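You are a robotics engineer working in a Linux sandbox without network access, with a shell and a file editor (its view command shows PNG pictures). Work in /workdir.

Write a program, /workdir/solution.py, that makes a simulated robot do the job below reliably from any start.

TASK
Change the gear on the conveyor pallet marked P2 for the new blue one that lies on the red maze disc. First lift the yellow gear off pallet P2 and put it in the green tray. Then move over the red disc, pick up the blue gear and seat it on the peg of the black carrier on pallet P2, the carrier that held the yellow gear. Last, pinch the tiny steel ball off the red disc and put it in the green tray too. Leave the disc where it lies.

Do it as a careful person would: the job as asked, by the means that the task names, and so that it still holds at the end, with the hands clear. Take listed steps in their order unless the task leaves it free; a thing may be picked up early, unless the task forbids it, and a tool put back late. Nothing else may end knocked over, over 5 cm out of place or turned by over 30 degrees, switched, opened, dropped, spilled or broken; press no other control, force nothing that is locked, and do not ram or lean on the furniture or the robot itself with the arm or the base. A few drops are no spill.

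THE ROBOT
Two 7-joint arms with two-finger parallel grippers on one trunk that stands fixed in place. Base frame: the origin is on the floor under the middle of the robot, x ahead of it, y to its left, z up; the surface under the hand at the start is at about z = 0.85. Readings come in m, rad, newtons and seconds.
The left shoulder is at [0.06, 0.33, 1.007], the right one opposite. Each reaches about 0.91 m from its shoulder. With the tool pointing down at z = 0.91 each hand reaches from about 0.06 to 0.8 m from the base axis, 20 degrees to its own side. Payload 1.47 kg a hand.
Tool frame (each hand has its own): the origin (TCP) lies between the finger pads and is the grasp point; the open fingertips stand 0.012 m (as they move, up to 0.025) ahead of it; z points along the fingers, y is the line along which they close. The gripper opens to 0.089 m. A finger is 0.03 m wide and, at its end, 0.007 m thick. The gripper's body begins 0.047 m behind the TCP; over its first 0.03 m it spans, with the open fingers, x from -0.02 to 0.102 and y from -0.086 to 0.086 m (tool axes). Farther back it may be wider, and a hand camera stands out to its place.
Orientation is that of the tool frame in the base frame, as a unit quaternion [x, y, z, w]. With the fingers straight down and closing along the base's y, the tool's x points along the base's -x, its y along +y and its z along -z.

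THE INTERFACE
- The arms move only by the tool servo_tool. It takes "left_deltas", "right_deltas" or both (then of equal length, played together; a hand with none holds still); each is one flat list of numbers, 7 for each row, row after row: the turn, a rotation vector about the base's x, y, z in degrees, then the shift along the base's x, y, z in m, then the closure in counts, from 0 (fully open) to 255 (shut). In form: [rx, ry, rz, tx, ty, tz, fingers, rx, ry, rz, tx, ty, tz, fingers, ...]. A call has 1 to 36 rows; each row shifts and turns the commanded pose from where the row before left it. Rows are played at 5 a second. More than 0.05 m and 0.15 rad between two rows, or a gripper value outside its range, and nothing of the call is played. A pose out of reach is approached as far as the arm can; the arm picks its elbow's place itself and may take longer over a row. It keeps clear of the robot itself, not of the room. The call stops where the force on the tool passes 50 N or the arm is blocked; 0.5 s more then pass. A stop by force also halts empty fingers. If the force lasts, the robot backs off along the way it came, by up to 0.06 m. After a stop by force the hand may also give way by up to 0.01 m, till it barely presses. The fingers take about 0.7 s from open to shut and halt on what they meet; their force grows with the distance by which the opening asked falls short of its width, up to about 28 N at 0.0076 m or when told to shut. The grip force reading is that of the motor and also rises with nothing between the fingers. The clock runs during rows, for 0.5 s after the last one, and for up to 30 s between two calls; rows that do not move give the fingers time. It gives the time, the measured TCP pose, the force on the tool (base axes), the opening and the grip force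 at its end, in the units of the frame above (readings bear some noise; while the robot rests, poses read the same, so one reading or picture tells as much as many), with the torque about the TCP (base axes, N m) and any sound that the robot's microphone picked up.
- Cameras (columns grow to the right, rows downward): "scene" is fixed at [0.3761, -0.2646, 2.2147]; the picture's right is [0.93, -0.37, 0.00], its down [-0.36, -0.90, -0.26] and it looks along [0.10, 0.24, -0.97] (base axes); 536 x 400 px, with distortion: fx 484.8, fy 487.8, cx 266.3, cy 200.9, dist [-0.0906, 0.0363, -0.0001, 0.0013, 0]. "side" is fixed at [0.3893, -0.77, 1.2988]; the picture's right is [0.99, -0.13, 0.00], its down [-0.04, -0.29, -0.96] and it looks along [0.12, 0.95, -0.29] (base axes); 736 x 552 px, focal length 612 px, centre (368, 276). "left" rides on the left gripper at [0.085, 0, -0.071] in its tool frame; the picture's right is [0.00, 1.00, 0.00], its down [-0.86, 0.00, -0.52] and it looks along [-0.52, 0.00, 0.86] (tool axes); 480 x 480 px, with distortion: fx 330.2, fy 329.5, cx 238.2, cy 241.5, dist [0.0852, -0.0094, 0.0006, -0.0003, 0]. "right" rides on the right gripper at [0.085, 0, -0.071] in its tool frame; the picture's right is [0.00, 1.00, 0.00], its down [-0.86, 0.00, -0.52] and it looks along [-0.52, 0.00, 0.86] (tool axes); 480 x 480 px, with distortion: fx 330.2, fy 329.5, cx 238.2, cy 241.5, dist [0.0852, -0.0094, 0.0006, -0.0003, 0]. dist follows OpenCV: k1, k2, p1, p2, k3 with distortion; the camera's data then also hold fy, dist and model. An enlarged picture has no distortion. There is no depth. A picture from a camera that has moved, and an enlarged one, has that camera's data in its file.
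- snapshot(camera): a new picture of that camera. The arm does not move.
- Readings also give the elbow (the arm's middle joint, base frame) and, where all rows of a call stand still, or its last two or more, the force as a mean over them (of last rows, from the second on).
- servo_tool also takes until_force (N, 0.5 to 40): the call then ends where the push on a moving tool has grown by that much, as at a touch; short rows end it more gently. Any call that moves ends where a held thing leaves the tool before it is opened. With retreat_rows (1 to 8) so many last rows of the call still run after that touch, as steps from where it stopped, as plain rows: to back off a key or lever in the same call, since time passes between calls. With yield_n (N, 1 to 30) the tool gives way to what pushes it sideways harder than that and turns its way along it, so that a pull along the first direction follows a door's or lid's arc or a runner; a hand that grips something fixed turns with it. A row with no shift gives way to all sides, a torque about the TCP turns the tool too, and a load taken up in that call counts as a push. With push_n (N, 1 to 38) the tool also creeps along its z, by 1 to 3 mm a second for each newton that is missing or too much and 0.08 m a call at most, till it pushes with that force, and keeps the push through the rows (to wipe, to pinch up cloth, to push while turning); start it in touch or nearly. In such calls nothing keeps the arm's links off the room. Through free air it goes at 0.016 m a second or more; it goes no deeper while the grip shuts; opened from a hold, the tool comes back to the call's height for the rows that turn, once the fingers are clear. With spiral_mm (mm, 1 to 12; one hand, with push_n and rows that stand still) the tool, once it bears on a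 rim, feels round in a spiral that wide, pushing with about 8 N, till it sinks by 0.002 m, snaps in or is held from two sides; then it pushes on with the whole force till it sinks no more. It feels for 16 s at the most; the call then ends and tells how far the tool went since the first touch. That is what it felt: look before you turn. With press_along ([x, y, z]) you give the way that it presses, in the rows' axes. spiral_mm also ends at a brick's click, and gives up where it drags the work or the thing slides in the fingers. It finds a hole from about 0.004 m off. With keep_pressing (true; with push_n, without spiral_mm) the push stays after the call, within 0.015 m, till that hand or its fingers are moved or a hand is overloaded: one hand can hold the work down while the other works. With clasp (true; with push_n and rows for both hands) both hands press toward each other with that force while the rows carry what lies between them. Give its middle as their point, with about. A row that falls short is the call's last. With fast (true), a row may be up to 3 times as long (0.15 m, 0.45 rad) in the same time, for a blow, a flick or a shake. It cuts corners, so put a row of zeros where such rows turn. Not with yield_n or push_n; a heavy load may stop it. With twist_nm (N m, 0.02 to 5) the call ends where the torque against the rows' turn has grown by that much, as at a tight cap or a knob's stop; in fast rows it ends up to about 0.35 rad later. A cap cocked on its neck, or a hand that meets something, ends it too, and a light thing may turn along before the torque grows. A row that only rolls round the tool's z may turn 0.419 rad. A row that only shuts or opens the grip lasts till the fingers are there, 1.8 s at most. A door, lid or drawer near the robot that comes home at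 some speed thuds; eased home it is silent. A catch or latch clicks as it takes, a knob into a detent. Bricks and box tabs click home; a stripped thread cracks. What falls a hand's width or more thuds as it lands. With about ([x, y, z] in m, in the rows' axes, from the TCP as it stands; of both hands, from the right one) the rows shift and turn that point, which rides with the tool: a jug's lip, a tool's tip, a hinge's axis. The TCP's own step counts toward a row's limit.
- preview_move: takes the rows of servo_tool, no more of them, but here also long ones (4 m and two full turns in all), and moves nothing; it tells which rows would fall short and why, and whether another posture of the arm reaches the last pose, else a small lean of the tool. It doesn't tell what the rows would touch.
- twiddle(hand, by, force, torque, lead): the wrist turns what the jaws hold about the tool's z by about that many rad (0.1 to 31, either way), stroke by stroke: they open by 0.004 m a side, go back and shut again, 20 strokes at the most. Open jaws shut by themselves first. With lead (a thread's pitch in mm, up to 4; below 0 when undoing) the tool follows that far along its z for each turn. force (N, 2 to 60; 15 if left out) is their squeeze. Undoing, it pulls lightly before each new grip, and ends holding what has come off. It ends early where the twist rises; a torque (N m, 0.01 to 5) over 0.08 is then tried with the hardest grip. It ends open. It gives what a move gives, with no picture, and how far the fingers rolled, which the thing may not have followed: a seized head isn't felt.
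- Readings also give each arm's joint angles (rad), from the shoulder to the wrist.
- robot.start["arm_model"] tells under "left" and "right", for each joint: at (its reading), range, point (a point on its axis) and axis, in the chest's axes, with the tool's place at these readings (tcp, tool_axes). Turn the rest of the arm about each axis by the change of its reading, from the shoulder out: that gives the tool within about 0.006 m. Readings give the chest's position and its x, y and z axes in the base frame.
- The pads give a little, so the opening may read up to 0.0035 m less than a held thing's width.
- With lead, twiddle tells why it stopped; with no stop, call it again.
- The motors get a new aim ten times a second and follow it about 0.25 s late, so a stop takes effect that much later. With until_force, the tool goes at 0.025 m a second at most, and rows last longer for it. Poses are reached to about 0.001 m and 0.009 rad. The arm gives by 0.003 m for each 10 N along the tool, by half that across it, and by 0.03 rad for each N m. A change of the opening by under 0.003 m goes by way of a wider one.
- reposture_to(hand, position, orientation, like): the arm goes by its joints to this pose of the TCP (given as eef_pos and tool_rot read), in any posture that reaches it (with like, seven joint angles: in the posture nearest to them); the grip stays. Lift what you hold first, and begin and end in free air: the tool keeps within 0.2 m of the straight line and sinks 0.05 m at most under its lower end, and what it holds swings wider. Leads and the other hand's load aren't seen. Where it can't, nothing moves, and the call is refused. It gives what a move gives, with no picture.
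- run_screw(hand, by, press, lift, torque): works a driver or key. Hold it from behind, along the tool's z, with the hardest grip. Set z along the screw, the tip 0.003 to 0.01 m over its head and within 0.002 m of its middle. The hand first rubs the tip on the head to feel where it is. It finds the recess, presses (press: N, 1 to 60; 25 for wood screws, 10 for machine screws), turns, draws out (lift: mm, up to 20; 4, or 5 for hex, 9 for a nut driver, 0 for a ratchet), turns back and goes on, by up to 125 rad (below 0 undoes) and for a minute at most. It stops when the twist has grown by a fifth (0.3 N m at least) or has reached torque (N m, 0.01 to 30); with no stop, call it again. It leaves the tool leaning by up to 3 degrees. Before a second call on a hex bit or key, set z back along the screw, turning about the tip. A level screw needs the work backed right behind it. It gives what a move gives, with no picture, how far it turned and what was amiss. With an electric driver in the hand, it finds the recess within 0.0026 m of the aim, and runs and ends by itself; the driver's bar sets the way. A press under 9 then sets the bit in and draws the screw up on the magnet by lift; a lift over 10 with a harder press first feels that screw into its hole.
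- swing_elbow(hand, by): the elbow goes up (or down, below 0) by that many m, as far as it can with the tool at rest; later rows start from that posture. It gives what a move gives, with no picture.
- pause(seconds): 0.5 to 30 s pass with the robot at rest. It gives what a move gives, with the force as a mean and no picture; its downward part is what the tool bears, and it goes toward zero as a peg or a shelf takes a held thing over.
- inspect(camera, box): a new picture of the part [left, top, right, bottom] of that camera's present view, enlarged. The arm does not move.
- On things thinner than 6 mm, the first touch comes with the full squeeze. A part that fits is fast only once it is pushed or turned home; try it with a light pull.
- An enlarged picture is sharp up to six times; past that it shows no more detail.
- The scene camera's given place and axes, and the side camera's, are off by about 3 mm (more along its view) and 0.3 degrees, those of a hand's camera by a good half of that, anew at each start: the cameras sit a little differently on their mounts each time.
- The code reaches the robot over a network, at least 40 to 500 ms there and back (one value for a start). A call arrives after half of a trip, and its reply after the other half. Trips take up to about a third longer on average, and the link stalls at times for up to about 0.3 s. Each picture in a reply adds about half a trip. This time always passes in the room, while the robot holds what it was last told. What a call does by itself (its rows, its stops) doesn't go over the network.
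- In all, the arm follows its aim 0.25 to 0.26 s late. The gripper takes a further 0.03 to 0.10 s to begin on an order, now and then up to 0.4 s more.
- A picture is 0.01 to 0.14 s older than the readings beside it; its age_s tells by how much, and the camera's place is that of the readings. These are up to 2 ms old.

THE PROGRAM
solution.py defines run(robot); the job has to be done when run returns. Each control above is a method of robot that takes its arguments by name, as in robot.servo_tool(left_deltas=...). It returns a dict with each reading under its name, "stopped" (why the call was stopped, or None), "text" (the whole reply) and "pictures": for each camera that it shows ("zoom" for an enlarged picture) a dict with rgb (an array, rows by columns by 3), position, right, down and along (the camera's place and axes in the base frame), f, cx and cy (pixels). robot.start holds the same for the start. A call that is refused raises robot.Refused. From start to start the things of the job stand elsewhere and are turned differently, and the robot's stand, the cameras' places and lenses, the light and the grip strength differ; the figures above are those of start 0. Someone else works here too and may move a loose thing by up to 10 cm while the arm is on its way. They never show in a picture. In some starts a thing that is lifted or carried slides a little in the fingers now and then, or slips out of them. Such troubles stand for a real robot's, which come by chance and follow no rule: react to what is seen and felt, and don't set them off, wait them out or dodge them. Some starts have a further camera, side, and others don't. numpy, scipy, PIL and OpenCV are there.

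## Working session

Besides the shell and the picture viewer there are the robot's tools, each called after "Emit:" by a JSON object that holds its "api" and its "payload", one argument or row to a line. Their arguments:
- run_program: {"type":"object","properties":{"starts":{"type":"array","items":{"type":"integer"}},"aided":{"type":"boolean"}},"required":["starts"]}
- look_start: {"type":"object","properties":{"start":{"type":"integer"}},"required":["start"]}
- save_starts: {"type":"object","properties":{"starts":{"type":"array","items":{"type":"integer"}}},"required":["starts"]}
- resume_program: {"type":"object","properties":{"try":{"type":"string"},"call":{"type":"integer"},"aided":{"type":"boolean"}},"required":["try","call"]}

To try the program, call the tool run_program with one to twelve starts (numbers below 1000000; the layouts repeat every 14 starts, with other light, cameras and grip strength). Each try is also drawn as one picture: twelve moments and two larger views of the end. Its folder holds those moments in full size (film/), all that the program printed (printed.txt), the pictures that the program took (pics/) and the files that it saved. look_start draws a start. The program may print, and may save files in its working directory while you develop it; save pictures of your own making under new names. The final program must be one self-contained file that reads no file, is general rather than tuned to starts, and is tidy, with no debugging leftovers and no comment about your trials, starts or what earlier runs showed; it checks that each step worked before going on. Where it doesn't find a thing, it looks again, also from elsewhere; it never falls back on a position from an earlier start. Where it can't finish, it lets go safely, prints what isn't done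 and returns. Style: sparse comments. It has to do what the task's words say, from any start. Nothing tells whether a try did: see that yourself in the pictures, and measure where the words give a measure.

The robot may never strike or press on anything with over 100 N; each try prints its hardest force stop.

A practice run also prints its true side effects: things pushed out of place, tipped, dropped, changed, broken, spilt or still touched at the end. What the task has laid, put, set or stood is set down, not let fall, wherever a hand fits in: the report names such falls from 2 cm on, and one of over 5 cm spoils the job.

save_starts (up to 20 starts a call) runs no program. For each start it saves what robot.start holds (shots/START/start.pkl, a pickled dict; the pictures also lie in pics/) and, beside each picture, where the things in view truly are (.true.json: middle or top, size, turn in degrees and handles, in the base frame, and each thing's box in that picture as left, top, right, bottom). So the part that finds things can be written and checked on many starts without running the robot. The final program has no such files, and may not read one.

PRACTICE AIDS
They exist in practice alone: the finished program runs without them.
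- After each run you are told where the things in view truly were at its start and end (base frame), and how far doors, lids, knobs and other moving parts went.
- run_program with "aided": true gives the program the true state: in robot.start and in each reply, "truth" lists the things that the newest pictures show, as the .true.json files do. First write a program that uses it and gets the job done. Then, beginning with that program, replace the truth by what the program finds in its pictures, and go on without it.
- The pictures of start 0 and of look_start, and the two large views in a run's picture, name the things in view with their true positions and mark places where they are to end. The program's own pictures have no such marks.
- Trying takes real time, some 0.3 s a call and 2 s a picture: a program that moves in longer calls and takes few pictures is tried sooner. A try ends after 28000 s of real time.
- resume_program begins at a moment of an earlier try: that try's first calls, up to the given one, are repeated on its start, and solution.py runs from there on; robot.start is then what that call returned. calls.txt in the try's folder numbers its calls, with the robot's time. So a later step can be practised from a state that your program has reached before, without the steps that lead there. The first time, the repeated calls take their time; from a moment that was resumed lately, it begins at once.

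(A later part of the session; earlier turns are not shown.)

Emit:
{"api": "run_program", "payload": {
  "starts": [100,101,102,103,104,105,106,107,108,109,110,111]
}}

```text
start 100: the program ran to its end; ended at 164 s after 90 calls; force stops 0; side effects: none; picture: runs/032_start100/film.png
truly, at the start (base frame, m): 9-tooth gear middle [0.733, -0.144, 1.026], turned -73.0 degrees; good tray top [0.486, 0.235, 0.854], turned -30.0 degrees; 12-tooth gear middle [0.46, -0.06, 0.892], turned -90.0 degrees; carrier top [0.732, -0.143, 1.008], turned -90.0 degrees; start button middle [0.352, -0.607, 0.918], slid to -0.0 (shut 0.0, open 0.004); stop button middle [0.352, -0.663, 0.918], slid to -0.0 (shut 0.0, open 0.004); mode switch middle [0.428, -0.612, 0.924], turned to 0.0 degrees (shut 0.0, open 90.0); passed-parts tray middle [0.486, 0.235, 0.885], turned -30.0 degrees; loading stop switch middle [0.428, -0.678, 0.924], turned to 0.0 degrees (shut 0.0, open 90.0); jog button middle [0.352, -0.719, 0.918], slid to -0.0 (shut 0.0, open 0.004); inspection stop switch middle [0.428, -0.744, 0.924], turned to 0.0 degrees (shut 0.0, open 90.0); check button middle [0.352, -0.775, 0.918], slid to -0.0 (shut 0.0, open 0.004); maze disc middle [0.44, -0.06, 0.862], turned -90.0 degrees; conveyor pallet middle [0.733, 0.217, 0.995], turned -90.0 degrees
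truly, at the end (base frame, m): 9-tooth gear middle [0.481, 0.245, 0.872], turned -30.0 degrees; good tray top [0.486, 0.234, 0.854], turned -30.0 degrees; 12-tooth gear middle [0.733, -0.143, 1.026], turned -70.0 degrees; carrier top [0.733, -0.143, 1.008], turned -90.0 degrees; steel ball middle [0.535, 0.207, 0.858], turned -92.0 degrees; start button middle [0.352, -0.607, 0.918], slid to -0.0 (shut 0.0, open 0.004); stop button middle [0.352, -0.663, 0.918], slid to -0.0 (shut 0.0, open 0.004); jog button middle [0.352, -0.719, 0.918], slid to -0.0 (shut 0.0, open 0.004); mode switch middle [0.428, -0.612, 0.924], turned to 0.0 degrees (shut 0.0, open 90.0); loading stop switch middle [0.428, -0.678, 0.924], turned to 0.0 degrees (shut 0.0, open 90.0); check button middle [0.352, -0.775, 0.918], slid to -0.0 (shut 0.0, open 0.004); inspection stop switch middle [0.428, -0.744, 0.924], turned to 0.0 degrees (shut 0.0, open 90.0); reset button middle [0.352, -0.831, 0.918], slid to -0.0 (shut 0.0, open 0.004); ring light switch middle [0.428, -0.81, 0.924], turned to 0.0 degrees (shut 0.0, open 90.0); 10-tooth gear middle [0.36, 0.8, 0.868], turned 90.0 degrees
truly, parts that move: start button slides from 0 (shut) to 4 (open) mm: -0 at the start, -0 to -0 on the way, -0 at the end; stop button slides from 0 (shut) to 4 (open) mm: -0 at the start, -0 to -0 on the way, -0 at the end; mode switch turns from 0 (shut) to 90 (open) degrees: 0 at the start, 0 to 0 on the way, 0 at the end; loading stop switch turns from 0 (shut) to 90 (open) degrees: 0 at the start, 0 to 0 on the way, 0 at the end; jog button slides from 0 (shut) to 4 (open) mm: -0 at the start, -0 to -0 on the way, -0 at the end; inspection stop switch turns from 0 (shut) to 90 (open) degrees: 0 at the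 start, 0 to 0 on the way, 0 at the end; check button slides from 0 (shut) to 4 (open) mm: -0 at the start, -0 to -0 on the way, -0 at the end; reset button slides from 0 (shut) to 4 (open) mm: -0 at the start, -0 to -0 on the way, -0 at the end

start 101: the program ran to its end; ended at 253 s after 125 calls; force stops 1, the hardest at 50 N; side effects: none; picture: runs/032_start101/film.png
truly, at the start (base frame, m): 9-tooth gear middle [0.783, -0.094, 1.026], turned -73.0 degrees; good tray top [0.471, 0.461, 0.854], turned 110.0 degrees; 12-tooth gear middle [0.51, -0.01, 0.892], turned -90.0 degrees; carrier top [0.782, -0.093, 1.008], turned -90.0 degrees; steel ball middle [0.449, 0.063, 0.878], turned -54.0 degrees; start button middle [0.402, -0.557, 0.918], slid to -0.0 (shut 0.0, open 0.004); mode switch middle [0.478, -0.562, 0.924], turned to 0.0 degrees (shut 0.0, open 90.0); stop button middle [0.402, -0.613, 0.918], slid to -0.0 (shut 0.0, open 0.004); loading stop switch middle [0.478, -0.628, 0.924], turned to 0.0 degrees (shut 0.0, open 90.0); jog button middle [0.402, -0.669, 0.918], slid to -0.0 (shut 0.0, open 0.004); inspection stop switch middle [0.478, -0.694, 0.924], turned to 0.0 degrees (shut 0.0, open 90.0); check button middle [0.402, -0.725, 0.918], slid to -0.0 (shut 0.0, open 0.004); ring light switch middle [0.478, -0.76, 0.924], turned to 0.0 degrees (shut 0.0, open 90.0); speed dial middle [0.562, -0.782, 0.924], turned to 90.0 degrees (shut 0.0, open 180.0); passed-parts tray middle [0.471, 0.461, 0.885], turned 110.0 degrees
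truly, at the end (base frame, m): 9-tooth gear middle [0.484, 0.455, 0.872], turned -40.0 degrees; good tray top [0.471, 0.461, 0.854], turned 110.0 degrees; 12-tooth gear middle [0.783, -0.093, 1.026], turned -130.0 degrees; carrier top [0.782, -0.093, 1.008], turned -90.0 degrees; steel ball middle [0.454, 0.513, 0.858], turned 86.0 degrees; start button middle [0.402, -0.557, 0.918], slid to -0.0 (shut 0.0, open 0.004); stop button middle [0.402, -0.613, 0.918], slid to -0.0 (shut 0.0, open 0.004); jog button middle [0.402, -0.669, 0.918], slid to -0.0 (shut 0.0, open 0.004); check button middle [0.402, -0.725, 0.918], slid to -0.0 (shut 0.0, open 0.004); mode switch middle [0.478, -0.562, 0.924], turned to 0.0 degrees (shut 0.0, open 90.0); loading stop switch middle [0.478, -0.628, 0.924], turned to 0.0 degrees (shut 0.0, open 90.0); reset button middle [0.402, -0.781, 0.918], slid to -0.0 (shut 0.0, open 0.004); inspection stop switch middle [0.478, -0.694, 0.924], turned to 0.0 degrees (shut 0.0, open 90.0); ring light switch middle [0.478, -0.76, 0.924], turned to 0.0 degrees (shut 0.0, open 90.0); passed-parts tray middle [0.471, 0.461, 0.885], turned 110.0 degrees; emergency stop middle [0.425, -0.865, 0.946], slid to 0.0 (shut 0.0, open 0.009)
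truly, parts that move: start button slides from 0 (shut) to 4 (open) mm: -0 at the start, -0 to -0 on the way, -0 at the end; mode switch turns from 0 (shut) to 90 (open) degrees: 0 at the start, 0 to 0 on the way, 0 at the end; stop button slides from 0 (shut) to 4 (open) mm: -0 at the start, -0 to -0 on the way, -0 at the end; loading stop switch turns from 0 (shut) to 90 (open) degrees: 0 at the start, 0 to 0 on the way, 0 at the end; jog button slides from 0 (shut) to 4 (open) mm: -0 at the start, -0 to -0 on the way, -0 at the end; inspection stop switch turns from 0 (shut) to 90 (open) degrees: 0 at the start, 0 to 0 on the way, 0 at the end; check button slides from 0 (shut) to 4 (open) mm: -0 at the start, -0 to -0 on the way, -0 at the end; ring light switch turns from 0 (shut) to 90 (open) degrees: 0 at the start, 0 to 0 on the way, 0 at the end
Setback: the yellow gear slipped out of the left hand

start 102: the program ran to its end; ended at 265 s after 120 calls; force stops 0; side effects: none; picture: runs/032_start102/film.png
truly, at the start (base frame, m): 9-tooth gear middle [0.733, -0.144, 1.026], turned -73.0 degrees; good tray top [0.507, 0.442, 0.854], turned 83.0 degrees; 12-tooth gear middle [0.46, -0.06, 0.892], turned -90.0 degrees; carrier top [0.732, -0.143, 1.008], turned -90.0 degrees; steel ball middle [0.382, -0.022, 0.878], turned 20.0 degrees; mode switch middle [0.428, -0.612, 0.924], turned to 0.0 degrees (shut 0.0, open 90.0); start button middle [0.352, -0.607, 0.918], slid to -0.0 (shut 0.0, open 0.004); loading stop switch middle [0.428, -0.678, 0.924], turned to 0.0 degrees (shut 0.0, open 90.0); stop button middle [0.352, -0.663, 0.918], slid to -0.0 (shut 0.0, open 0.004); jog button middle [0.352, -0.719, 0.918], slid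 to -0.0 (shut 0.0, open 0.004); inspection stop switch middle [0.428, -0.744, 0.924], turned to 0.0 degrees (shut 0.0, open 90.0); ring light switch middle [0.428, -0.81, 0.924], turned to 0.0 degrees (shut 0.0, open 90.0); speed dial middle [0.512, -0.832, 0.924], turned to 90.0 degrees (shut 0.0, open 180.0); passed-parts tray middle [0.507, 0.442, 0.885], turned 83.0 degrees
truly, at the end (base frame, m): 9-tooth gear middle [0.519, 0.451, 0.872], turned -30.0 degrees; good tray top [0.507, 0.442, 0.854], turned 83.0 degrees; 12-tooth gear middle [0.733, -0.143, 1.026], turned -70.0 degrees; carrier top [0.733, -0.143, 1.008], turned -90.0 degrees; steel ball middle [0.502, 0.387, 0.858], turned 150.0 degrees; start button middle [0.352, -0.607, 0.918], slid to -0.0 (shut 0.0, open 0.004); mode switch middle [0.428, -0.612, 0.924], turned to 0.0 degrees (shut 0.0, open 90.0); loading stop switch middle [0.428, -0.678, 0.924], turned to 0.0 degrees (shut 0.0, open 90.0); inspection stop switch middle [0.428, -0.744, 0.924], turned to 0.0 degrees (shut 0.0, open 90.0); ring light switch middle [0.428, -0.81, 0.924], turned to 0.0 degrees (shut 0.0, open 90.0); 10-tooth gear middle [0.36, 0.8, 0.868], turned 90.0 degrees
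truly, parts that move: mode switch turns from 0 (shut) to 90 (open) degrees: 0 at the start, 0 to 0 on the way, 0 at the end; start button slides from 0 (shut) to 4 (open) mm: -0 at the start, -0 to -0 on the way, -0 at the end; loading stop switch turns from 0 (shut) to 90 (open) degrees: 0 at the start, 0 to 0 on the way, 0 at the end; stop button slides from 0 (shut) to 4 (open) mm: -0 at the start, -0 to -0 on the way, -0 at the end; jog button slides from 0 (shut) to 4 (open) mm: -0 at the start, -0 to -0 on the way, -0 at the end; inspection stop switch turns from 0 (shut) to 90 (open) degrees: 0 at the start, 0 to 0 on the way, 0 at the end; ring light switch turns from 0 (shut) to 90 (open) degrees: 0 at the start, 0 to 0 on the way, 0 at the end; speed dial turns from 0 (shut) to 180 (open) degrees: 90 at the start, 90 to 90 on the way, 90 at the end

start 103: the program ran to its end; ended at 166 s after 90 calls; force stops 0; side effects: none; picture: runs/032_start103/film.png
truly, at the start (base frame, m): 9-tooth gear middle [0.683, -0.193, 1.026], turned -73.0 degrees; good tray top [0.346, 0.171, 0.854], turned -84.0 degrees; 12-tooth gear middle [0.41, -0.11, 0.892], turned -90.0 degrees; carrier top [0.682, -0.193, 1.008], turned -90.0 degrees; steel ball middle [0.336, -0.149, 0.878], turned -110.0 degrees; mode switch middle [0.378, -0.662, 0.924], turned to 0.0 degrees (shut 0.0, open 90.0); start button middle [0.302, -0.657, 0.918], slid to -0.0 (shut 0.0, open 0.004); stop button middle [0.302, -0.713, 0.918], slid to -0.0 (shut 0.0, open 0.004); loading stop switch middle [0.378, -0.728, 0.924], turned to 0.0 degrees (shut 0.0, open 90.0); jog button middle [0.302, -0.769, 0.918], slid to -0.0 (shut 0.0, open 0.004); inspection stop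 switch middle [0.378, -0.794, 0.924], turned to 0.0 degrees (shut 0.0, open 90.0); passed-parts tray middle [0.346, 0.171, 0.885], turned -84.0 degrees; check button middle [0.302, -0.825, 0.918], slid to -0.0 (shut 0.0, open 0.004); ring light switch middle [0.378, -0.86, 0.924], turned to 0.0 degrees (shut 0.0, open 90.0); conveyor pallet middle [0.682, 0.167, 0.995], turned -90.0 degrees; reset button middle [0.302, -0.881, 0.918], slid to -0.0 (shut 0.0, open 0.004)
truly, at the end (base frame, m): 9-tooth gear middle [0.359, 0.178, 0.872], turned -80.0 degrees; good tray top [0.347, 0.171, 0.854], turned -83.0 degrees; 12-tooth gear middle [0.684, -0.192, 1.026], turned -90.0 degrees; carrier top [0.683, -0.193, 1.008], turned -90.0 degrees; steel ball middle [0.356, 0.114, 0.858], turned -51.0 degrees; start button middle [0.302, -0.657, 0.918], slid to -0.0 (shut 0.0, open 0.004); stop button middle [0.302, -0.713, 0.918], slid to -0.0 (shut 0.0, open 0.004); mode switch middle [0.378, -0.662, 0.924], turned to 0.0 degrees (shut 0.0, open 90.0); jog button middle [0.302, -0.769, 0.918], slid to -0.0 (shut 0.0, open 0.004); loading stop switch middle [0.378, -0.728, 0.924], turned to 0.0 degrees (shut 0.0, open 90.0); 10-tooth gear middle [0.31, 0.75, 0.868], turned 90.0 degrees; check button middle [0.302, -0.825, 0.918], slid to -0.0 (shut 0.0, open 0.004); inspection stop switch middle [0.378, -0.794, 0.924], turned to 0.0 degrees (shut 0.0, open 90.0); reset button middle [0.302, -0.881, 0.918], slid to -0.0 (shut 0.0, open 0.004); ring light switch middle [0.378, -0.86, 0.924], turned to 0.0 degrees (shut 0.0, open 90.0)
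truly, parts that move: mode switch turns from 0 (shut) to 90 (open) degrees: 0 at the start, 0 to 0 on the way, 0 at the end; start button slides from 0 (shut) to 4 (open) mm: -0 at the start, -0 to -0 on the way, -0 at the end; stop button slides from 0 (shut) to 4 (open) mm: -0 at the start, -0 to -0 on the way, -0 at the end; loading stop switch turns from 0 (shut) to 90 (open) degrees: 0 at the start, 0 to 0 on the way, 0 at the end; jog button slides from 0 (shut) to 4 (open) mm: -0 at the start, -0 to -0 on the way, -0 at the end; inspection stop switch turns from 0 (shut) to 90 (open) degrees: 0 at the start, 0 to 0 on the way, 0 at the end; check button slides from 0 (shut) to 4 (open) mm: -0 at the start, -0 to -0 on the way, -0 at the end; ring light switch turns from 0 (shut) to 90 (open) degrees: 0 at the start, 0 to 0 on the way, 0 at the end

start 104: the program ran to its end; ended at 233 s after 113 calls; force stops 0; side effects: none; picture: runs/032_start104/film.png
truly, at the start (base frame, m): 9-tooth gear middle [0.783, -0.144, 1.026], turned -73.0 degrees; good tray top [0.539, 0.287, 0.854], turned 86.0 degrees; 12-tooth gear middle [0.51, -0.06, 0.892], turned -90.0 degrees; carrier top [0.782, -0.143, 1.008], turned -90.0 degrees; steel ball middle [0.576, -0.074, 0.878], turned 25.0 degrees; loading stop switch middle [0.478, -0.678, 0.924], turned to 0.0 degrees (shut 0.0, open 90.0); mode switch middle [0.478, -0.612, 0.924], turned to 0.0 degrees (shut 0.0, open 90.0); stop button middle [0.402, -0.663, 0.918], slid to -0.0 (shut 0.0, open 0.004); start button middle [0.402, -0.607, 0.918], slid to -0.0 (shut 0.0, open 0.004); inspection stop switch middle [0.478, -0.744, 0.924], turned to 0.0 degrees (shut 0.0, open 90.0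); jog button middle [0.402, -0.719, 0.918], slid to -0.0 (shut 0.0, open 0.004); check button middle [0.402, -0.775, 0.918], slid to -0.0 (shut 0.0, open 0.004); ring light switch middle [0.478, -0.81, 0.924], turned to 0.0 degrees (shut 0.0, open 90.0); reset button middle [0.402, -0.831, 0.918], slid to -0.0 (shut 0.0, open 0.004); speed dial middle [0.562, -0.832, 0.924], turned to 90.0 degrees (shut 0.0, open 180.0); emergency stop middle [0.425, -0.915, 0.946], slid to 0.0 (shut 0.0, open 0.009)
truly, at the end (base frame, m): 9-tooth gear middle [0.552, 0.277, 0.872], turned -41.0 degrees; good tray top [0.541, 0.287, 0.854], turned 86.0 degrees; 12-tooth gear middle [0.782, -0.142, 1.026], turned -100.0 degrees; carrier top [0.783, -0.143, 1.008], turned -90.0 degrees; steel ball middle [0.543, 0.346, 0.858], turned 164.0 degrees; start button middle [0.402, -0.607, 0.918], slid to -0.0 (shut 0.0, open 0.004); stop button middle [0.402, -0.663, 0.918], slid to -0.0 (shut 0.0, open 0.004); jog button middle [0.402, -0.719, 0.918], slid to -0.0 (shut 0.0, open 0.004); mode switch middle [0.478, -0.612, 0.924], turned to 0.0 degrees (shut 0.0, open 90.0); check button middle [0.402, -0.775, 0.918], slid to -0.0 (shut 0.0, open 0.004); loading stop switch middle [0.478, -0.678, 0.924], turned to 0.0 degrees (shut 0.0, open 90.0); inspection stop switch middle [0.478, -0.744, 0.924], turned to 0.0 degrees (shut 0.0, open 90.0); reset button middle [0.402, -0.831, 0.918], slid to -0.0 (shut 0.0, open 0.004)
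truly, parts that move: loading stop switch turns from 0 (shut) to 90 (open) degrees: 0 at the start, 0 to 0 on the way, 0 at the end; mode switch turns from 0 (shut) to 90 (open) degrees: 0 at the start, 0 to 0 on the way, 0 at the end; stop button slides from 0 (shut) to 4 (open) mm: -0 at the start, -0 to -0 on the way, -0 at the end; start button slides from 0 (shut) to 4 (open) mm: -0 at the start, -0 to -0 on the way, -0 at the end; inspection stop switch turns from 0 (shut) to 90 (open) degrees: 0 at the start, 0 to 0 on the way, 0 at the end; jog button slides from 0 (shut) to 4 (open) mm: -0 at the start, -0 to -0 on the way, -0 at the end; check button slides from 0 (shut) to 4 (open) mm: -0 at the start, -0 to -0 on the way, -0 at the end; ring light switch turns from 0 (shut) to 90 (open) degrees: 0 at the start, 0 to 0 on the way, 0 at the end

start 105: the program ran to its end; ended at 245 s after 125 calls; force stops 0; side effects: none; picture: runs/032_start105/film.png
truly, at the start (base frame, m): 9-tooth gear middle [0.783, -0.144, 1.026], turned -73.0 degrees; good tray top [0.424, 0.345, 0.854], turned 83.0 degrees; 12-tooth gear middle [0.51, -0.06, 0.892], turned -90.0 degrees; carrier top [0.782, -0.143, 1.008], turned -90.0 degrees; start button middle [0.402, -0.607, 0.918], slid to -0.0 (shut 0.0, open 0.004); mode switch middle [0.478, -0.612, 0.924], turned to 0.0 degrees (shut 0.0, open 90.0); stop button middle [0.402, -0.663, 0.918], slid to -0.0 (shut 0.0, open 0.004); loading stop switch middle [0.478, -0.678, 0.924], turned to 0.0 degrees (shut 0.0, open 90.0); jog button middle [0.402, -0.719, 0.918], slid to -0.0 (shut 0.0, open 0.004); inspection stop switch middle [0.478, -0.744, 0.924], turned to 0.0 degrees (shut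 0.0, open 90.0); check button middle [0.402, -0.775, 0.918], slid to -0.0 (shut 0.0, open 0.004); ring light switch middle [0.478, -0.81, 0.924], turned to 0.0 degrees (shut 0.0, open 90.0); passed-parts tray middle [0.424, 0.345, 0.885], turned 83.0 degrees; speed dial middle [0.562, -0.832, 0.924], turned to 90.0 degrees (shut 0.0, open 180.0); emergency stop middle [0.425, -0.915, 0.946], slid to 0.0 (shut 0.0, open 0.009); main switch middle [0.556, -0.92, 0.922], turned to 90.0 degrees (shut 0.0, open 90.0)
truly, at the end (base frame, m): 9-tooth gear middle [0.435, 0.351, 0.872], turned -10.0 degrees; good tray top [0.424, 0.345, 0.854], turned 82.0 degrees; 12-tooth gear middle [0.783, -0.142, 1.026], turned -100.0 degrees; carrier top [0.782, -0.143, 1.008], turned -90.0 degrees; steel ball middle [0.418, 0.288, 0.858], turned -63.0 degrees; start button middle [0.402, -0.607, 0.918], slid to -0.0 (shut 0.0, open 0.004); mode switch middle [0.478, -0.612, 0.924], turned to 0.0 degrees (shut 0.0, open 90.0); loading stop switch middle [0.478, -0.678, 0.924], turned to 0.0 degrees (shut 0.0, open 90.0); inspection stop switch middle [0.478, -0.744, 0.924], turned to 0.0 degrees (shut 0.0, open 90.0)
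truly, parts that move: start button slides from 0 (shut) to 4 (open) mm: -0 at the start, -0 to -0 on the way, -0 at the end; mode switch turns from 0 (shut) to 90 (open) degrees: 0 at the start, 0 to 0 on the way, 0 at the end; stop button slides from 0 (shut) to 4 (open) mm: -0 at the start, -0 to -0 on the way, -0 at the end; loading stop switch turns from 0 (shut) to 90 (open) degrees: 0 at the start, 0 to 0 on the way, 0 at the end; jog button slides from 0 (shut) to 4 (open) mm: -0 at the start, -0 to -0 on the way, -0 at the end; inspection stop switch turns from 0 (shut) to 90 (open) degrees: 0 at the start, 0 to 0 on the way, 0 at the end; check button slides from 0 (shut) to 4 (open) mm: -0 at the start, -0 to -0 on the way, -0 at the end; ring light switch turns from 0 (shut) to 90 (open) degrees: 0 at the start, 0 to 0 on the way, 0 at the end
Setback: the yellow gear slipped out of the left hand

start 106: the program ran to its end; ended at 251 s after 109 calls; force stops 0; side effects: none; picture: runs/032_start106/film.png
truly, at the start (base frame, m): 9-tooth gear middle [0.583, -0.194, 1.026], turned -73.0 degrees; good tray top [0.249, 0.232, 0.854], turned 143.0 degrees; 12-tooth gear middle [0.31, -0.11, 0.892], turned -90.0 degrees; carrier top [0.582, -0.193, 1.008], turned -90.0 degrees; steel ball middle [0.217, -0.147, 0.878], turned 112.0 degrees; gear carrier middle [0.582, -0.193, 1.015], turned -90.0 degrees; conveyor pallet middle [0.582, -0.193, 0.995], turned -90.0 degrees; maze disc middle [0.29, -0.11, 0.862], turned -90.0 degrees; conveyor pallet middle [0.583, 0.167, 0.995], turned -90.0 degrees; passed-parts tray middle [0.249, 0.232, 0.885], turned 143.0 degrees
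truly, at the end (base frame, m): 9-tooth gear middle [0.248, 0.231, 0.872], turned -180.0 degrees; good tray top [0.25, 0.232, 0.854], turned 143.0 degrees; 12-tooth gear middle [0.583, -0.192, 1.026], turned -90.0 degrees; carrier top [0.583, -0.193, 1.008], turned -90.0 degrees; steel ball middle [0.301, 0.193, 0.858], turned 142.0 degrees; start button middle [0.202, -0.657, 0.918], slid to -0.0 (shut 0.0, open 0.004); mode switch middle [0.278, -0.662, 0.924], turned to 0.0 degrees (shut 0.0, open 90.0); stop button middle [0.202, -0.713, 0.918], slid to -0.0 (shut 0.0, open 0.004); loading stop switch middle [0.278, -0.728, 0.924], turned to 0.0 degrees (shut 0.0, open 90.0); jog button middle [0.202, -0.769, 0.918], slid to -0.0 (shut 0.0, open 0.004); inspection stop switch middle [0.278, -0.794, 0.924], turned to 0.0 degrees (shut 0.0, open 90.0); check button middle [0.202, -0.825, 0.918], slid to -0.0 (shut 0.0, open 0.004); ring light switch middle [0.278, -0.86, 0.924], turned to 0.0 degrees (shut 0.0, open 90.0); reset button middle [0.202, -0.881, 0.918], slid to -0.0 (shut 0.0, open 0.004); speed dial middle [0.362, -0.882, 0.924], turned to 90.0 degrees (shut 0.0, open 180.0)
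truly, parts that move: start button slides from 0 (shut) to 4 (open) mm: -0 at the start, -0 to -0 on the way, -0 at the end; mode switch turns from 0 (shut) to 90 (open) degrees: 0 at the start, 0 to 0 on the way, 0 at the end; stop button slides from 0 (shut) to 4 (open) mm: -0 at the start, -0 to -0 on the way, -0 at the end; loading stop switch turns from 0 (shut) to 90 (open) degrees: 0 at the start, 0 to 0 on the way, 0 at the end; jog button slides from 0 (shut) to 4 (open) mm: -0 at the start, -0 to -0 on the way, -0 at the end; inspection stop switch turns from 0 (shut) to 90 (open) degrees: 0 at the start, 0 to 0 on the way, 0 at the end; check button slides from 0 (shut) to 4 (open) mm: -0 at the start, -0 to -0 on the way, -0 at the end; ring light switch turns from 0 (shut) to 90 (open) degrees: 0 at the start, 0 to 0 on the way, 0 at the end
Setback: the right hand fell short

start 107: the program ran to its end; ended at 211 s after 94 calls; force stops 0; side effects: none; picture: runs/032_start107/film.png
truly, at the start (base frame, m): 9-tooth gear middle [0.583, -0.194, 1.026], turned -73.0 degrees; good tray top [0.242, 0.245, 0.854], turned 151.0 degrees; 12-tooth gear middle [0.31, -0.11, 0.892], turned -90.0 degrees; carrier top [0.582, -0.193, 1.008], turned -90.0 degrees; steel ball middle [0.26, -0.167, 0.878], turned 130.0 degrees; gear carrier middle [0.582, -0.193, 1.015], turned -90.0 degrees; conveyor pallet middle [0.582, -0.193, 0.995], turned -90.0 degrees; loading stop finger middle [0.557, 0.08, 0.983], slid to -0.0 (shut 0.0, open 0.042); conveyor pallet middle [0.583, 0.167, 0.995], turned -90.0 degrees; inspection stop finger middle [0.557, -0.28, 0.983], slid to -0.0 (shut 0.0, open 0.042); maze disc middle [0.29, -0.11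, 0.862], turned -90.0 degrees; passed-parts tray middle [0.242, 0.245, 0.885], turned 151.0 degrees
truly, at the end (base frame, m): 9-tooth gear middle [0.255, 0.248, 0.872], turned -90.0 degrees; good tray top [0.242, 0.245, 0.854], turned 151.0 degrees; 12-tooth gear middle [0.583, -0.192, 1.026], turned -90.0 degrees; carrier top [0.582, -0.193, 1.008], turned -90.0 degrees; steel ball middle [0.188, 0.275, 0.858], turned 172.0 degrees; start button middle [0.202, -0.657, 0.918], slid to -0.0 (shut 0.0, open 0.004); mode switch middle [0.278, -0.662, 0.924], turned to 0.0 degrees (shut 0.0, open 90.0); stop button middle [0.202, -0.713, 0.918], slid to -0.0 (shut 0.0, open 0.004); 10-tooth gear middle [0.21, 0.75, 0.868], turned 90.0 degrees; 14-tooth gear middle [0.325, 0.755, 0.868], turned 85.0 degrees
truly, parts that move: loading stop finger slides from 0 (shut) to 42 (open) mm: -0 at the start, -0 to -0 on the way, -0 at the end; inspection stop finger slides from 0 (shut) to 42 (open) mm: -0 at the start, -0 to -0 on the way, -0 at the end; mode switch turns from 0 (shut) to 90 (open) degrees: 0 at the start, 0 to 0 on the way, 0 at the end; right bend wheel turns from 0 (shut) to 360 (open) degrees: 0 at the start, 0 to 0 on the way, 0 at the end; start button slides from 0 (shut) to 4 (open) mm: -0 at the start, -0 to -0 on the way, -0 at the end; stop button slides from 0 (shut) to 4 (open) mm: -0 at the start, -0 to -0 on the way, -0 at the end

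start 108: the program ran to its end; ended at 240 s after 109 calls; force stops 0; side effects: none; picture: runs/032_start108/film.png
truly, at the start (base frame, m): 9-tooth gear middle [0.733, -0.143, 1.026], turned -73.0 degrees; good tray top [0.513, 0.426, 0.854], turned 115.0 degrees; 12-tooth gear middle [0.46, -0.06, 0.892], turned -90.0 degrees; carrier top [0.732, -0.143, 1.008], turned -90.0 degrees; steel ball middle [0.427, 0.029, 0.878], turned 71.0 degrees; mode switch middle [0.428, -0.612, 0.924], turned to 0.0 degrees (shut 0.0, open 90.0); start button middle [0.352, -0.607, 0.918], slid to -0.0 (shut 0.0, open 0.004); loading stop switch middle [0.428, -0.678, 0.924], turned to 0.0 degrees (shut 0.0, open 90.0); stop button middle [0.352, -0.663, 0.918], slid to -0.0 (shut 0.0, open 0.004); jog button middle [0.352, -0.719, 0.918], slid to -0.0 (shut 0.0, open 0.004); inspection stop switch middle [0.428, -0.744, 0.924], turned to 0.0 degrees (shut 0.0, open 90.0); passed-parts tray middle [0.513, 0.426, 0.885], turned 115.0 degrees
truly, at the end (base frame, m): 9-tooth gear middle [0.52, 0.438, 0.872], turned 20.0 degrees; good tray top [0.513, 0.426, 0.854], turned 115.0 degrees; 12-tooth gear middle [0.732, -0.142, 1.026], turned -70.0 degrees; carrier top [0.732, -0.143, 1.008], turned -90.0 degrees; steel ball middle [0.537, 0.377, 0.858], turned 40.0 degrees; start button middle [0.352, -0.607, 0.918], slid to -0.0 (shut 0.0, open 0.004); mode switch middle [0.428, -0.612, 0.924], turned to 0.0 degrees (shut 0.0, open 90.0); 10-tooth gear middle [0.36, 0.8, 0.868], turned 90.0 degrees
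truly, parts that move: mode switch turns from 0 (shut) to 90 (open) degrees: 0 at the start, 0 to 0 on the way, 0 at the end; start button slides from 0 (shut) to 4 (open) mm: -0 at the start, -0 to -0 on the way, -0 at the end; loading stop switch turns from 0 (shut) to 90 (open) degrees: 0 at the start, 0 to 0 on the way, 0 at the end; stop button slides from 0 (shut) to 4 (open) mm: -0 at the start, -0 to -0 on the way, -0 at the end; jog button slides from 0 (shut) to 4 (open) mm: -0 at the start, -0 to -0 on the way, -0 at the end; inspection stop switch turns from 0 (shut) to 90 (open) degrees: 0 at the start, 0 to 0 on the way, 0 at the end; loading stop finger slides from 0 (shut) to 42 (open) mm: -0 at the start, -0 to -0 on the way, -0 at the end; right bend wheel turns from 0 (shut) to 360 (open) degrees: 0 at the start, 0 to 0 on the way, 0 at the end

start 109: the program ran to its end; ended at 162 s after 49 calls; force stops 0; side effects: gear yellow tipped; gear yellow was dropped, not set down; picture: runs/032_start109/film.png
truly, at the start (base frame, m): 9-tooth gear middle [0.733, -0.143, 1.026], turned -73.0 degrees; good tray top [0.47, 0.267, 0.854], turned -6.0 degrees; 12-tooth gear middle [0.46, -0.06, 0.892], turned -90.0 degrees; carrier top [0.732, -0.143, 1.008], turned -90.0 degrees; steel ball middle [0.38, -0.003, 0.878], turned -132.0 degrees; mode switch middle [0.428, -0.612, 0.924], turned to 0.0 degrees (shut 0.0, open 90.0); start button middle [0.352, -0.607, 0.918], slid to -0.0 (shut 0.0, open 0.004); stop button middle [0.352, -0.663, 0.918], slid to -0.0 (shut 0.0, open 0.004); loading stop switch middle [0.428, -0.678, 0.924], turned to 0.0 degrees (shut 0.0, open 90.0); jog button middle [0.352, -0.719, 0.918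], slid to -0.0 (shut 0.0, open 0.004); inspection stop switch middle [0.428, -0.744, 0.924], turned to 0.0 degrees (shut 0.0, open 90.0); check button middle [0.352, -0.775, 0.918], slid to -0.0 (shut 0.0, open 0.004); passed-parts tray middle [0.47, 0.267, 0.885], turned -6.0 degrees; ring light switch middle [0.428, -0.81, 0.924], turned to 0.0 degrees (shut 0.0, open 90.0); reset button middle [0.352, -0.831, 0.918], slid to -0.0 (shut 0.0, open 0.004); speed dial middle [0.512, -0.832, 0.924], turned to 90.0 degrees (shut 0.0, open 180.0)
truly, at the end (base frame, m): 9-tooth gear middle [0.541, 0.142, 0.891], turned -78.0 degrees; good tray top [0.47, 0.268, 0.854], turned -5.0 degrees; 12-tooth gear middle [0.46, -0.06, 0.892], turned -90.0 degrees; carrier top [0.733, -0.143, 1.008], turned -90.0 degrees; start button middle [0.352, -0.607, 0.918], slid to -0.0 (shut 0.0, open 0.004); stop button middle [0.352, -0.663, 0.918], slid to -0.0 (shut 0.0, open 0.004); jog button middle [0.352, -0.719, 0.918], slid to -0.0 (shut 0.0, open 0.004); mode switch middle [0.428, -0.612, 0.924], turned to 0.0 degrees (shut 0.0, open 90.0); loading stop switch middle [0.428, -0.678, 0.924], turned to 0.0 degrees (shut 0.0, open 90.0); check button middle [0.352, -0.775, 0.918], slid to -0.0 (shut 0.0, open 0.004); inspection stop switch middle [0.428, -0.744, 0.924], turned to 0.0 degrees (shut 0.0, open 90.0); reset button middle [0.352, -0.831, 0.918], slid to -0.0 (shut 0.0, open 0.004); ring light switch middle [0.428, -0.81, 0.924], turned to 0.0 degrees (shut 0.0, open 90.0); 10-tooth gear middle [0.36, 0.8, 0.868], turned 90.0 degrees
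truly, parts that move: mode switch turns from 0 (shut) to 90 (open) degrees: 0 at the start, 0 to 0 on the way, 0 at the end; start button slides from 0 (shut) to 4 (open) mm: -0 at the start, -0 to -0 on the way, -0 at the end; stop button slides from 0 (shut) to 4 (open) mm: -0 at the start, -0 to -0 on the way, -0 at the end; loading stop switch turns from 0 (shut) to 90 (open) degrees: 0 at the start, 0 to 0 on the way, 0 at the end; jog button slides from 0 (shut) to 4 (open) mm: -0 at the start, -0 to -0 on the way, -0 at the end; inspection stop switch turns from 0 (shut) to 90 (open) degrees: 0 at the start, 0 to 0 on the way, 0 at the end; check button slides from 0 (shut) to 4 (open) mm: -0 at the start, -0 to -0 on the way, -0 at the end; ring light switch turns from 0 (shut) to 90 (open) degrees: 0 at the start, 0 to 0 on the way, 0 at the end
Setback: the yellow gear slipped out of the right hand
Setback: no hand can bring the yellow gear to its place
Setback: no hand can bring the yellow gear to its place
Setback: no hand can bring the yellow gear to its place
Setback: no hand can bring the yellow gear to its place
Setback: no hand can bring the yellow gear to its place
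Setback: no hand can bring the yellow gear to its place
Setback: no hand can bring the yellow gear to its place
Setback: no hand can bring the yellow gear to its place
Setback: no hand can bring the yellow gear to its place
Setback: no hand can bring the yellow gear to its place
Setback: no hand can bring the yellow gear to its place
Not done: put the yellow gear in the tray; seat the blue gear on the peg; put the steel ball in the tray; check the result with the hands clear

start 110: the program ran to its end; ended at 224 s after 113 calls; force stops 0; side effects: none; picture: runs/032_start110/film.png
truly, at the start (base frame, m): 9-tooth gear middle [0.683, -0.144, 1.026], turned -73.0 degrees; good tray top [0.395, 0.304, 0.854], turned -10.0 degrees; 12-tooth gear middle [0.41, -0.06, 0.892], turned -90.0 degrees; carrier top [0.682, -0.143, 1.008], turned -90.0 degrees; steel ball middle [0.475, -0.086, 0.878], turned -161.0 degrees; mode switch middle [0.378, -0.612, 0.924], turned to 0.0 degrees (shut 0.0, open 90.0); start button middle [0.302, -0.607, 0.918], slid to -0.0 (shut 0.0, open 0.004); loading stop switch middle [0.378, -0.678, 0.924], turned to 0.0 degrees (shut 0.0, open 90.0); stop button middle [0.302, -0.663, 0.918], slid to -0.0 (shut 0.0, open 0.004); inspection stop switch middle [0.378, -0.744, 0.924], turned to 0.0 degrees (shut 0.0, open 90.0); jog button middle [0.302, -0.719, 0.918], slid to -0.0 (shut 0.0, open 0.004); ring light switch middle [0.378, -0.81, 0.924], turned to 0.0 degrees (shut 0.0, open 90.0); speed dial middle [0.462, -0.832, 0.924], turned to 90.0 degrees (shut 0.0, open 180.0); emergency stop middle [0.325, -0.915, 0.946], slid to 0.0 (shut 0.0, open 0.009); passed-parts tray middle [0.395, 0.304, 0.885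], turned -10.0 degrees; main switch middle [0.456, -0.92, 0.922], turned to 90.0 degrees (shut 0.0, open 90.0)
truly, at the end (base frame, m): 9-tooth gear middle [0.406, 0.313, 0.872], turned -50.0 degrees; good tray top [0.396, 0.305, 0.854], turned -10.0 degrees; 12-tooth gear middle [0.681, -0.141, 1.026], turned -90.0 degrees; carrier top [0.681, -0.143, 1.008], turned -89.0 degrees; steel ball middle [0.339, 0.316, 0.858], turned -121.0 degrees; start button middle [0.302, -0.607, 0.918], slid to -0.0 (shut 0.0, open 0.004); stop button middle [0.302, -0.663, 0.918], slid to -0.0 (shut 0.0, open 0.004); mode switch middle [0.378, -0.612, 0.924], turned to 0.0 degrees (shut 0.0, open 90.0); loading stop switch middle [0.378, -0.678, 0.924], turned to 0.0 degrees (shut 0.0, open 90.0); inspection stop switch middle [0.378, -0.744, 0.924], turned to 0.0 degrees (shut 0.0, open 90.0); ring light switch middle [0.378, -0.81, 0.924], turned to 0.0 degrees (shut 0.0, open 90.0); 10-tooth gear middle [0.31, 0.8, 0.868], turned 90.0 degrees; emergency stop middle [0.325, -0.915, 0.946], slid to 0.0 (shut 0.0, open 0.009)
truly, parts that move: mode switch turns from 0 (shut) to 90 (open) degrees: 0 at the start, 0 to 0 on the way, 0 at the end; start button slides from 0 (shut) to 4 (open) mm: -0 at the start, -0 to -0 on the way, -0 at the end; loading stop switch turns from 0 (shut) to 90 (open) degrees: 0 at the start, 0 to 0 on the way, 0 at the end; stop button slides from 0 (shut) to 4 (open) mm: -0 at the start, -0 to -0 on the way, -0 at the end; inspection stop switch turns from 0 (shut) to 90 (open) degrees: 0 at the start, 0 to 0 on the way, 0 at the end; jog button slides from 0 (shut) to 4 (open) mm: -0 at the start, -0 to -0 on the way, -0 at the end; ring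 light switch turns from 0 (shut) to 90 (open) degrees: 0 at the start, 0 to 0 on the way, 0 at the end; speed dial turns from 0 (shut) to 180 (open) degrees: 90 at the start, 90 to 90 on the way, 90 at the end
Setback: the yellow gear slipped out of the right hand

start 111: the program ran to its end; ended at 173 s after 90 calls; force stops 0; side effects: none; picture: runs/032_start111/film.png
truly, at the start (base frame, m): 9-tooth gear middle [0.683, -0.144, 1.026], turned -73.0 degrees; good tray top [0.414, 0.268, 0.854], turned -78.0 degrees; 12-tooth gear middle [0.41, -0.06, 0.892], turned -90.0 degrees; carrier top [0.682, -0.143, 1.008], turned -90.0 degrees; steel ball middle [0.339, -0.036, 0.878], turned 39.0 degrees; maze disc middle [0.39, -0.06, 0.862], turned -90.0 degrees; gear carrier middle [0.682, -0.143, 1.015], turned -90.0 degrees; conveyor pallet middle [0.682, -0.143, 0.995], turned -90.0 degrees; passed-parts tray middle [0.414, 0.268, 0.885], turned -78.0 degrees; loading stop finger middle [0.657, 0.13, 0.983], slid to -0.0 (shut 0.0, open 0.042); conveyor pallet middle [0.683, 0.217, 0.995], turned -90.0 degrees
truly, at the end (base frame, m): 9-tooth gear middle [0.425, 0.28, 0.872], turned -80.0 degrees; good tray top [0.414, 0.268, 0.854], turned -78.0 degrees; 12-tooth gear middle [0.68, -0.145, 1.026], turned -90.0 degrees; carrier top [0.681, -0.144, 1.008], turned -90.0 degrees; steel ball middle [0.428, 0.215, 0.858], turned 9.0 degrees; start button middle [0.302, -0.607, 0.918], slid to -0.0 (shut 0.0, open 0.004); stop button middle [0.302, -0.663, 0.918], slid to -0.0 (shut 0.0, open 0.004); mode switch middle [0.378, -0.612, 0.924], turned to 0.0 degrees (shut 0.0, open 90.0); jog button middle [0.302, -0.719,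 0.918], slid to -0.0 (shut 0.0, open 0.004); loading stop switch middle [0.378, -0.678, 0.924], turned to 0.0 degrees (shut 0.0, open 90.0); check button middle [0.302, -0.775, 0.918], slid to -0.0 (shut 0.0, open 0.004); inspection stop switch middle [0.378, -0.744, 0.924], turned to 0.0 degrees (shut 0.0, open 90.0); reset button middle [0.302, -0.831, 0.918], slid to -0.0 (shut 0.0, open 0.004); ring light switch middle [0.378, -0.81, 0.924], turned to 0.0 degrees (shut 0.0, open 90.0); 10-tooth gear middle [0.31, 0.8, 0.868], turned 90.0 degrees; emergency stop middle [0.325, -0.915, 0.946], slid to 0.0 (shut 0.0, open 0.009)
truly, parts that move: loading stop finger slides from 0 (shut) to 42 (open) mm: -0 at the start, -0 to -0 on the way, -0 at the end; start button slides from 0 (shut) to 4 (open) mm: -0 at the start, -0 to -0 on the way, -0 at the end; stop button slides from 0 (shut) to 4 (open) mm: -0 at the start, -0 to -0 on the way, -0 at the end; mode switch turns from 0 (shut) to 90 (open) degrees: 0 at the start, 0 to 0 on the way, 0 at the end; jog button slides from 0 (shut) to 4 (open) mm: -0 at the start, -0 to -0 on the way, -0 at the end; loading stop switch turns from 0 (shut) to 90 (open) degrees: 0 at the start, 0 to 0 on the way, 0 at the end; check button slides from 0 (shut) to 4 (open) mm: -0 at the start, -0 to -0 on the way, -0 at the end; inspection stop switch turns from 0 (shut) to 90 (open) degrees: 0 at the start, 0 to 0 on the way, 0 at the end
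Setback: no hand can get a view of the place
```

```bash
cd /workdir; ls runs/032_start109/pics | tr '\n' ' '; cat runs/032_start109/calls.txt | awk '{printf "%s:%s:%s ", $1,$2,substr($4,1,4)}'
```

```text
000_left.json 000_left.png 000_right.json 000_right.png 000_scene.json 000_scene.png 000_side.json 000_side.png 004_scene.json 004_scene.png 007_left.json 007_left.png 009_left.json 009_left.png 011_left.json 011_left.png 017_right.json 017_right.png 020_right.json 020_right.png 025_right.json 025_right.png 031_right.json 031_right.png 034_scene.json 034_scene.png 037_left.json 037_left.png 040_left.json 040_left.png 043_left.json 043_left.png 046_left.json 046_left.png 049_left.json 049_left.png 052_left.json 052_left.png 055_left.json 055_left.png 058_left.json 058_left.png 061_left.json 061_left.png 063_left.json 063_left.png 066_left.json 066_left.png 1:7.4:serv 2:11.6:serv 3:11.7:snap 4:17.8:serv 5:17.8:snap 6:21.4:serv 7:21.4:snap 8:22.7:serv 9:22.8:snap 10:32.8:serv 11:38.8:serv 12:38.9:snap 13:40.4:serv 14:41.8:serv 15:41.8:snap 16:44.8:serv 17:46.2:serv 18:48.2:serv 19:48.3:snap 20:51.5:serv 21:52.9:serv 22:54.4:serv 23:55.7:serv 24:55.8:snap 25:60.3:serv 26:60.4:snap 27:68.8:serv 28:68.9:snap 29:87.1:serv 30:87.2:snap 31:94.1:serv 32:94.2:snap 33:102.0:serv 34:102.0:snap 35:109.9:serv 36:110.0:snap 37:116.8:serv 38:116.8:snap 39:123.3:serv 40:123.4:snap 41:130.6:serv 42:130.7:snap 43:137.7:serv 44:137.8:snap 45:144.4:serv 46:144.5:snap 47:151.5:serv 48:151.6:snap 49:161.5:serv 
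```

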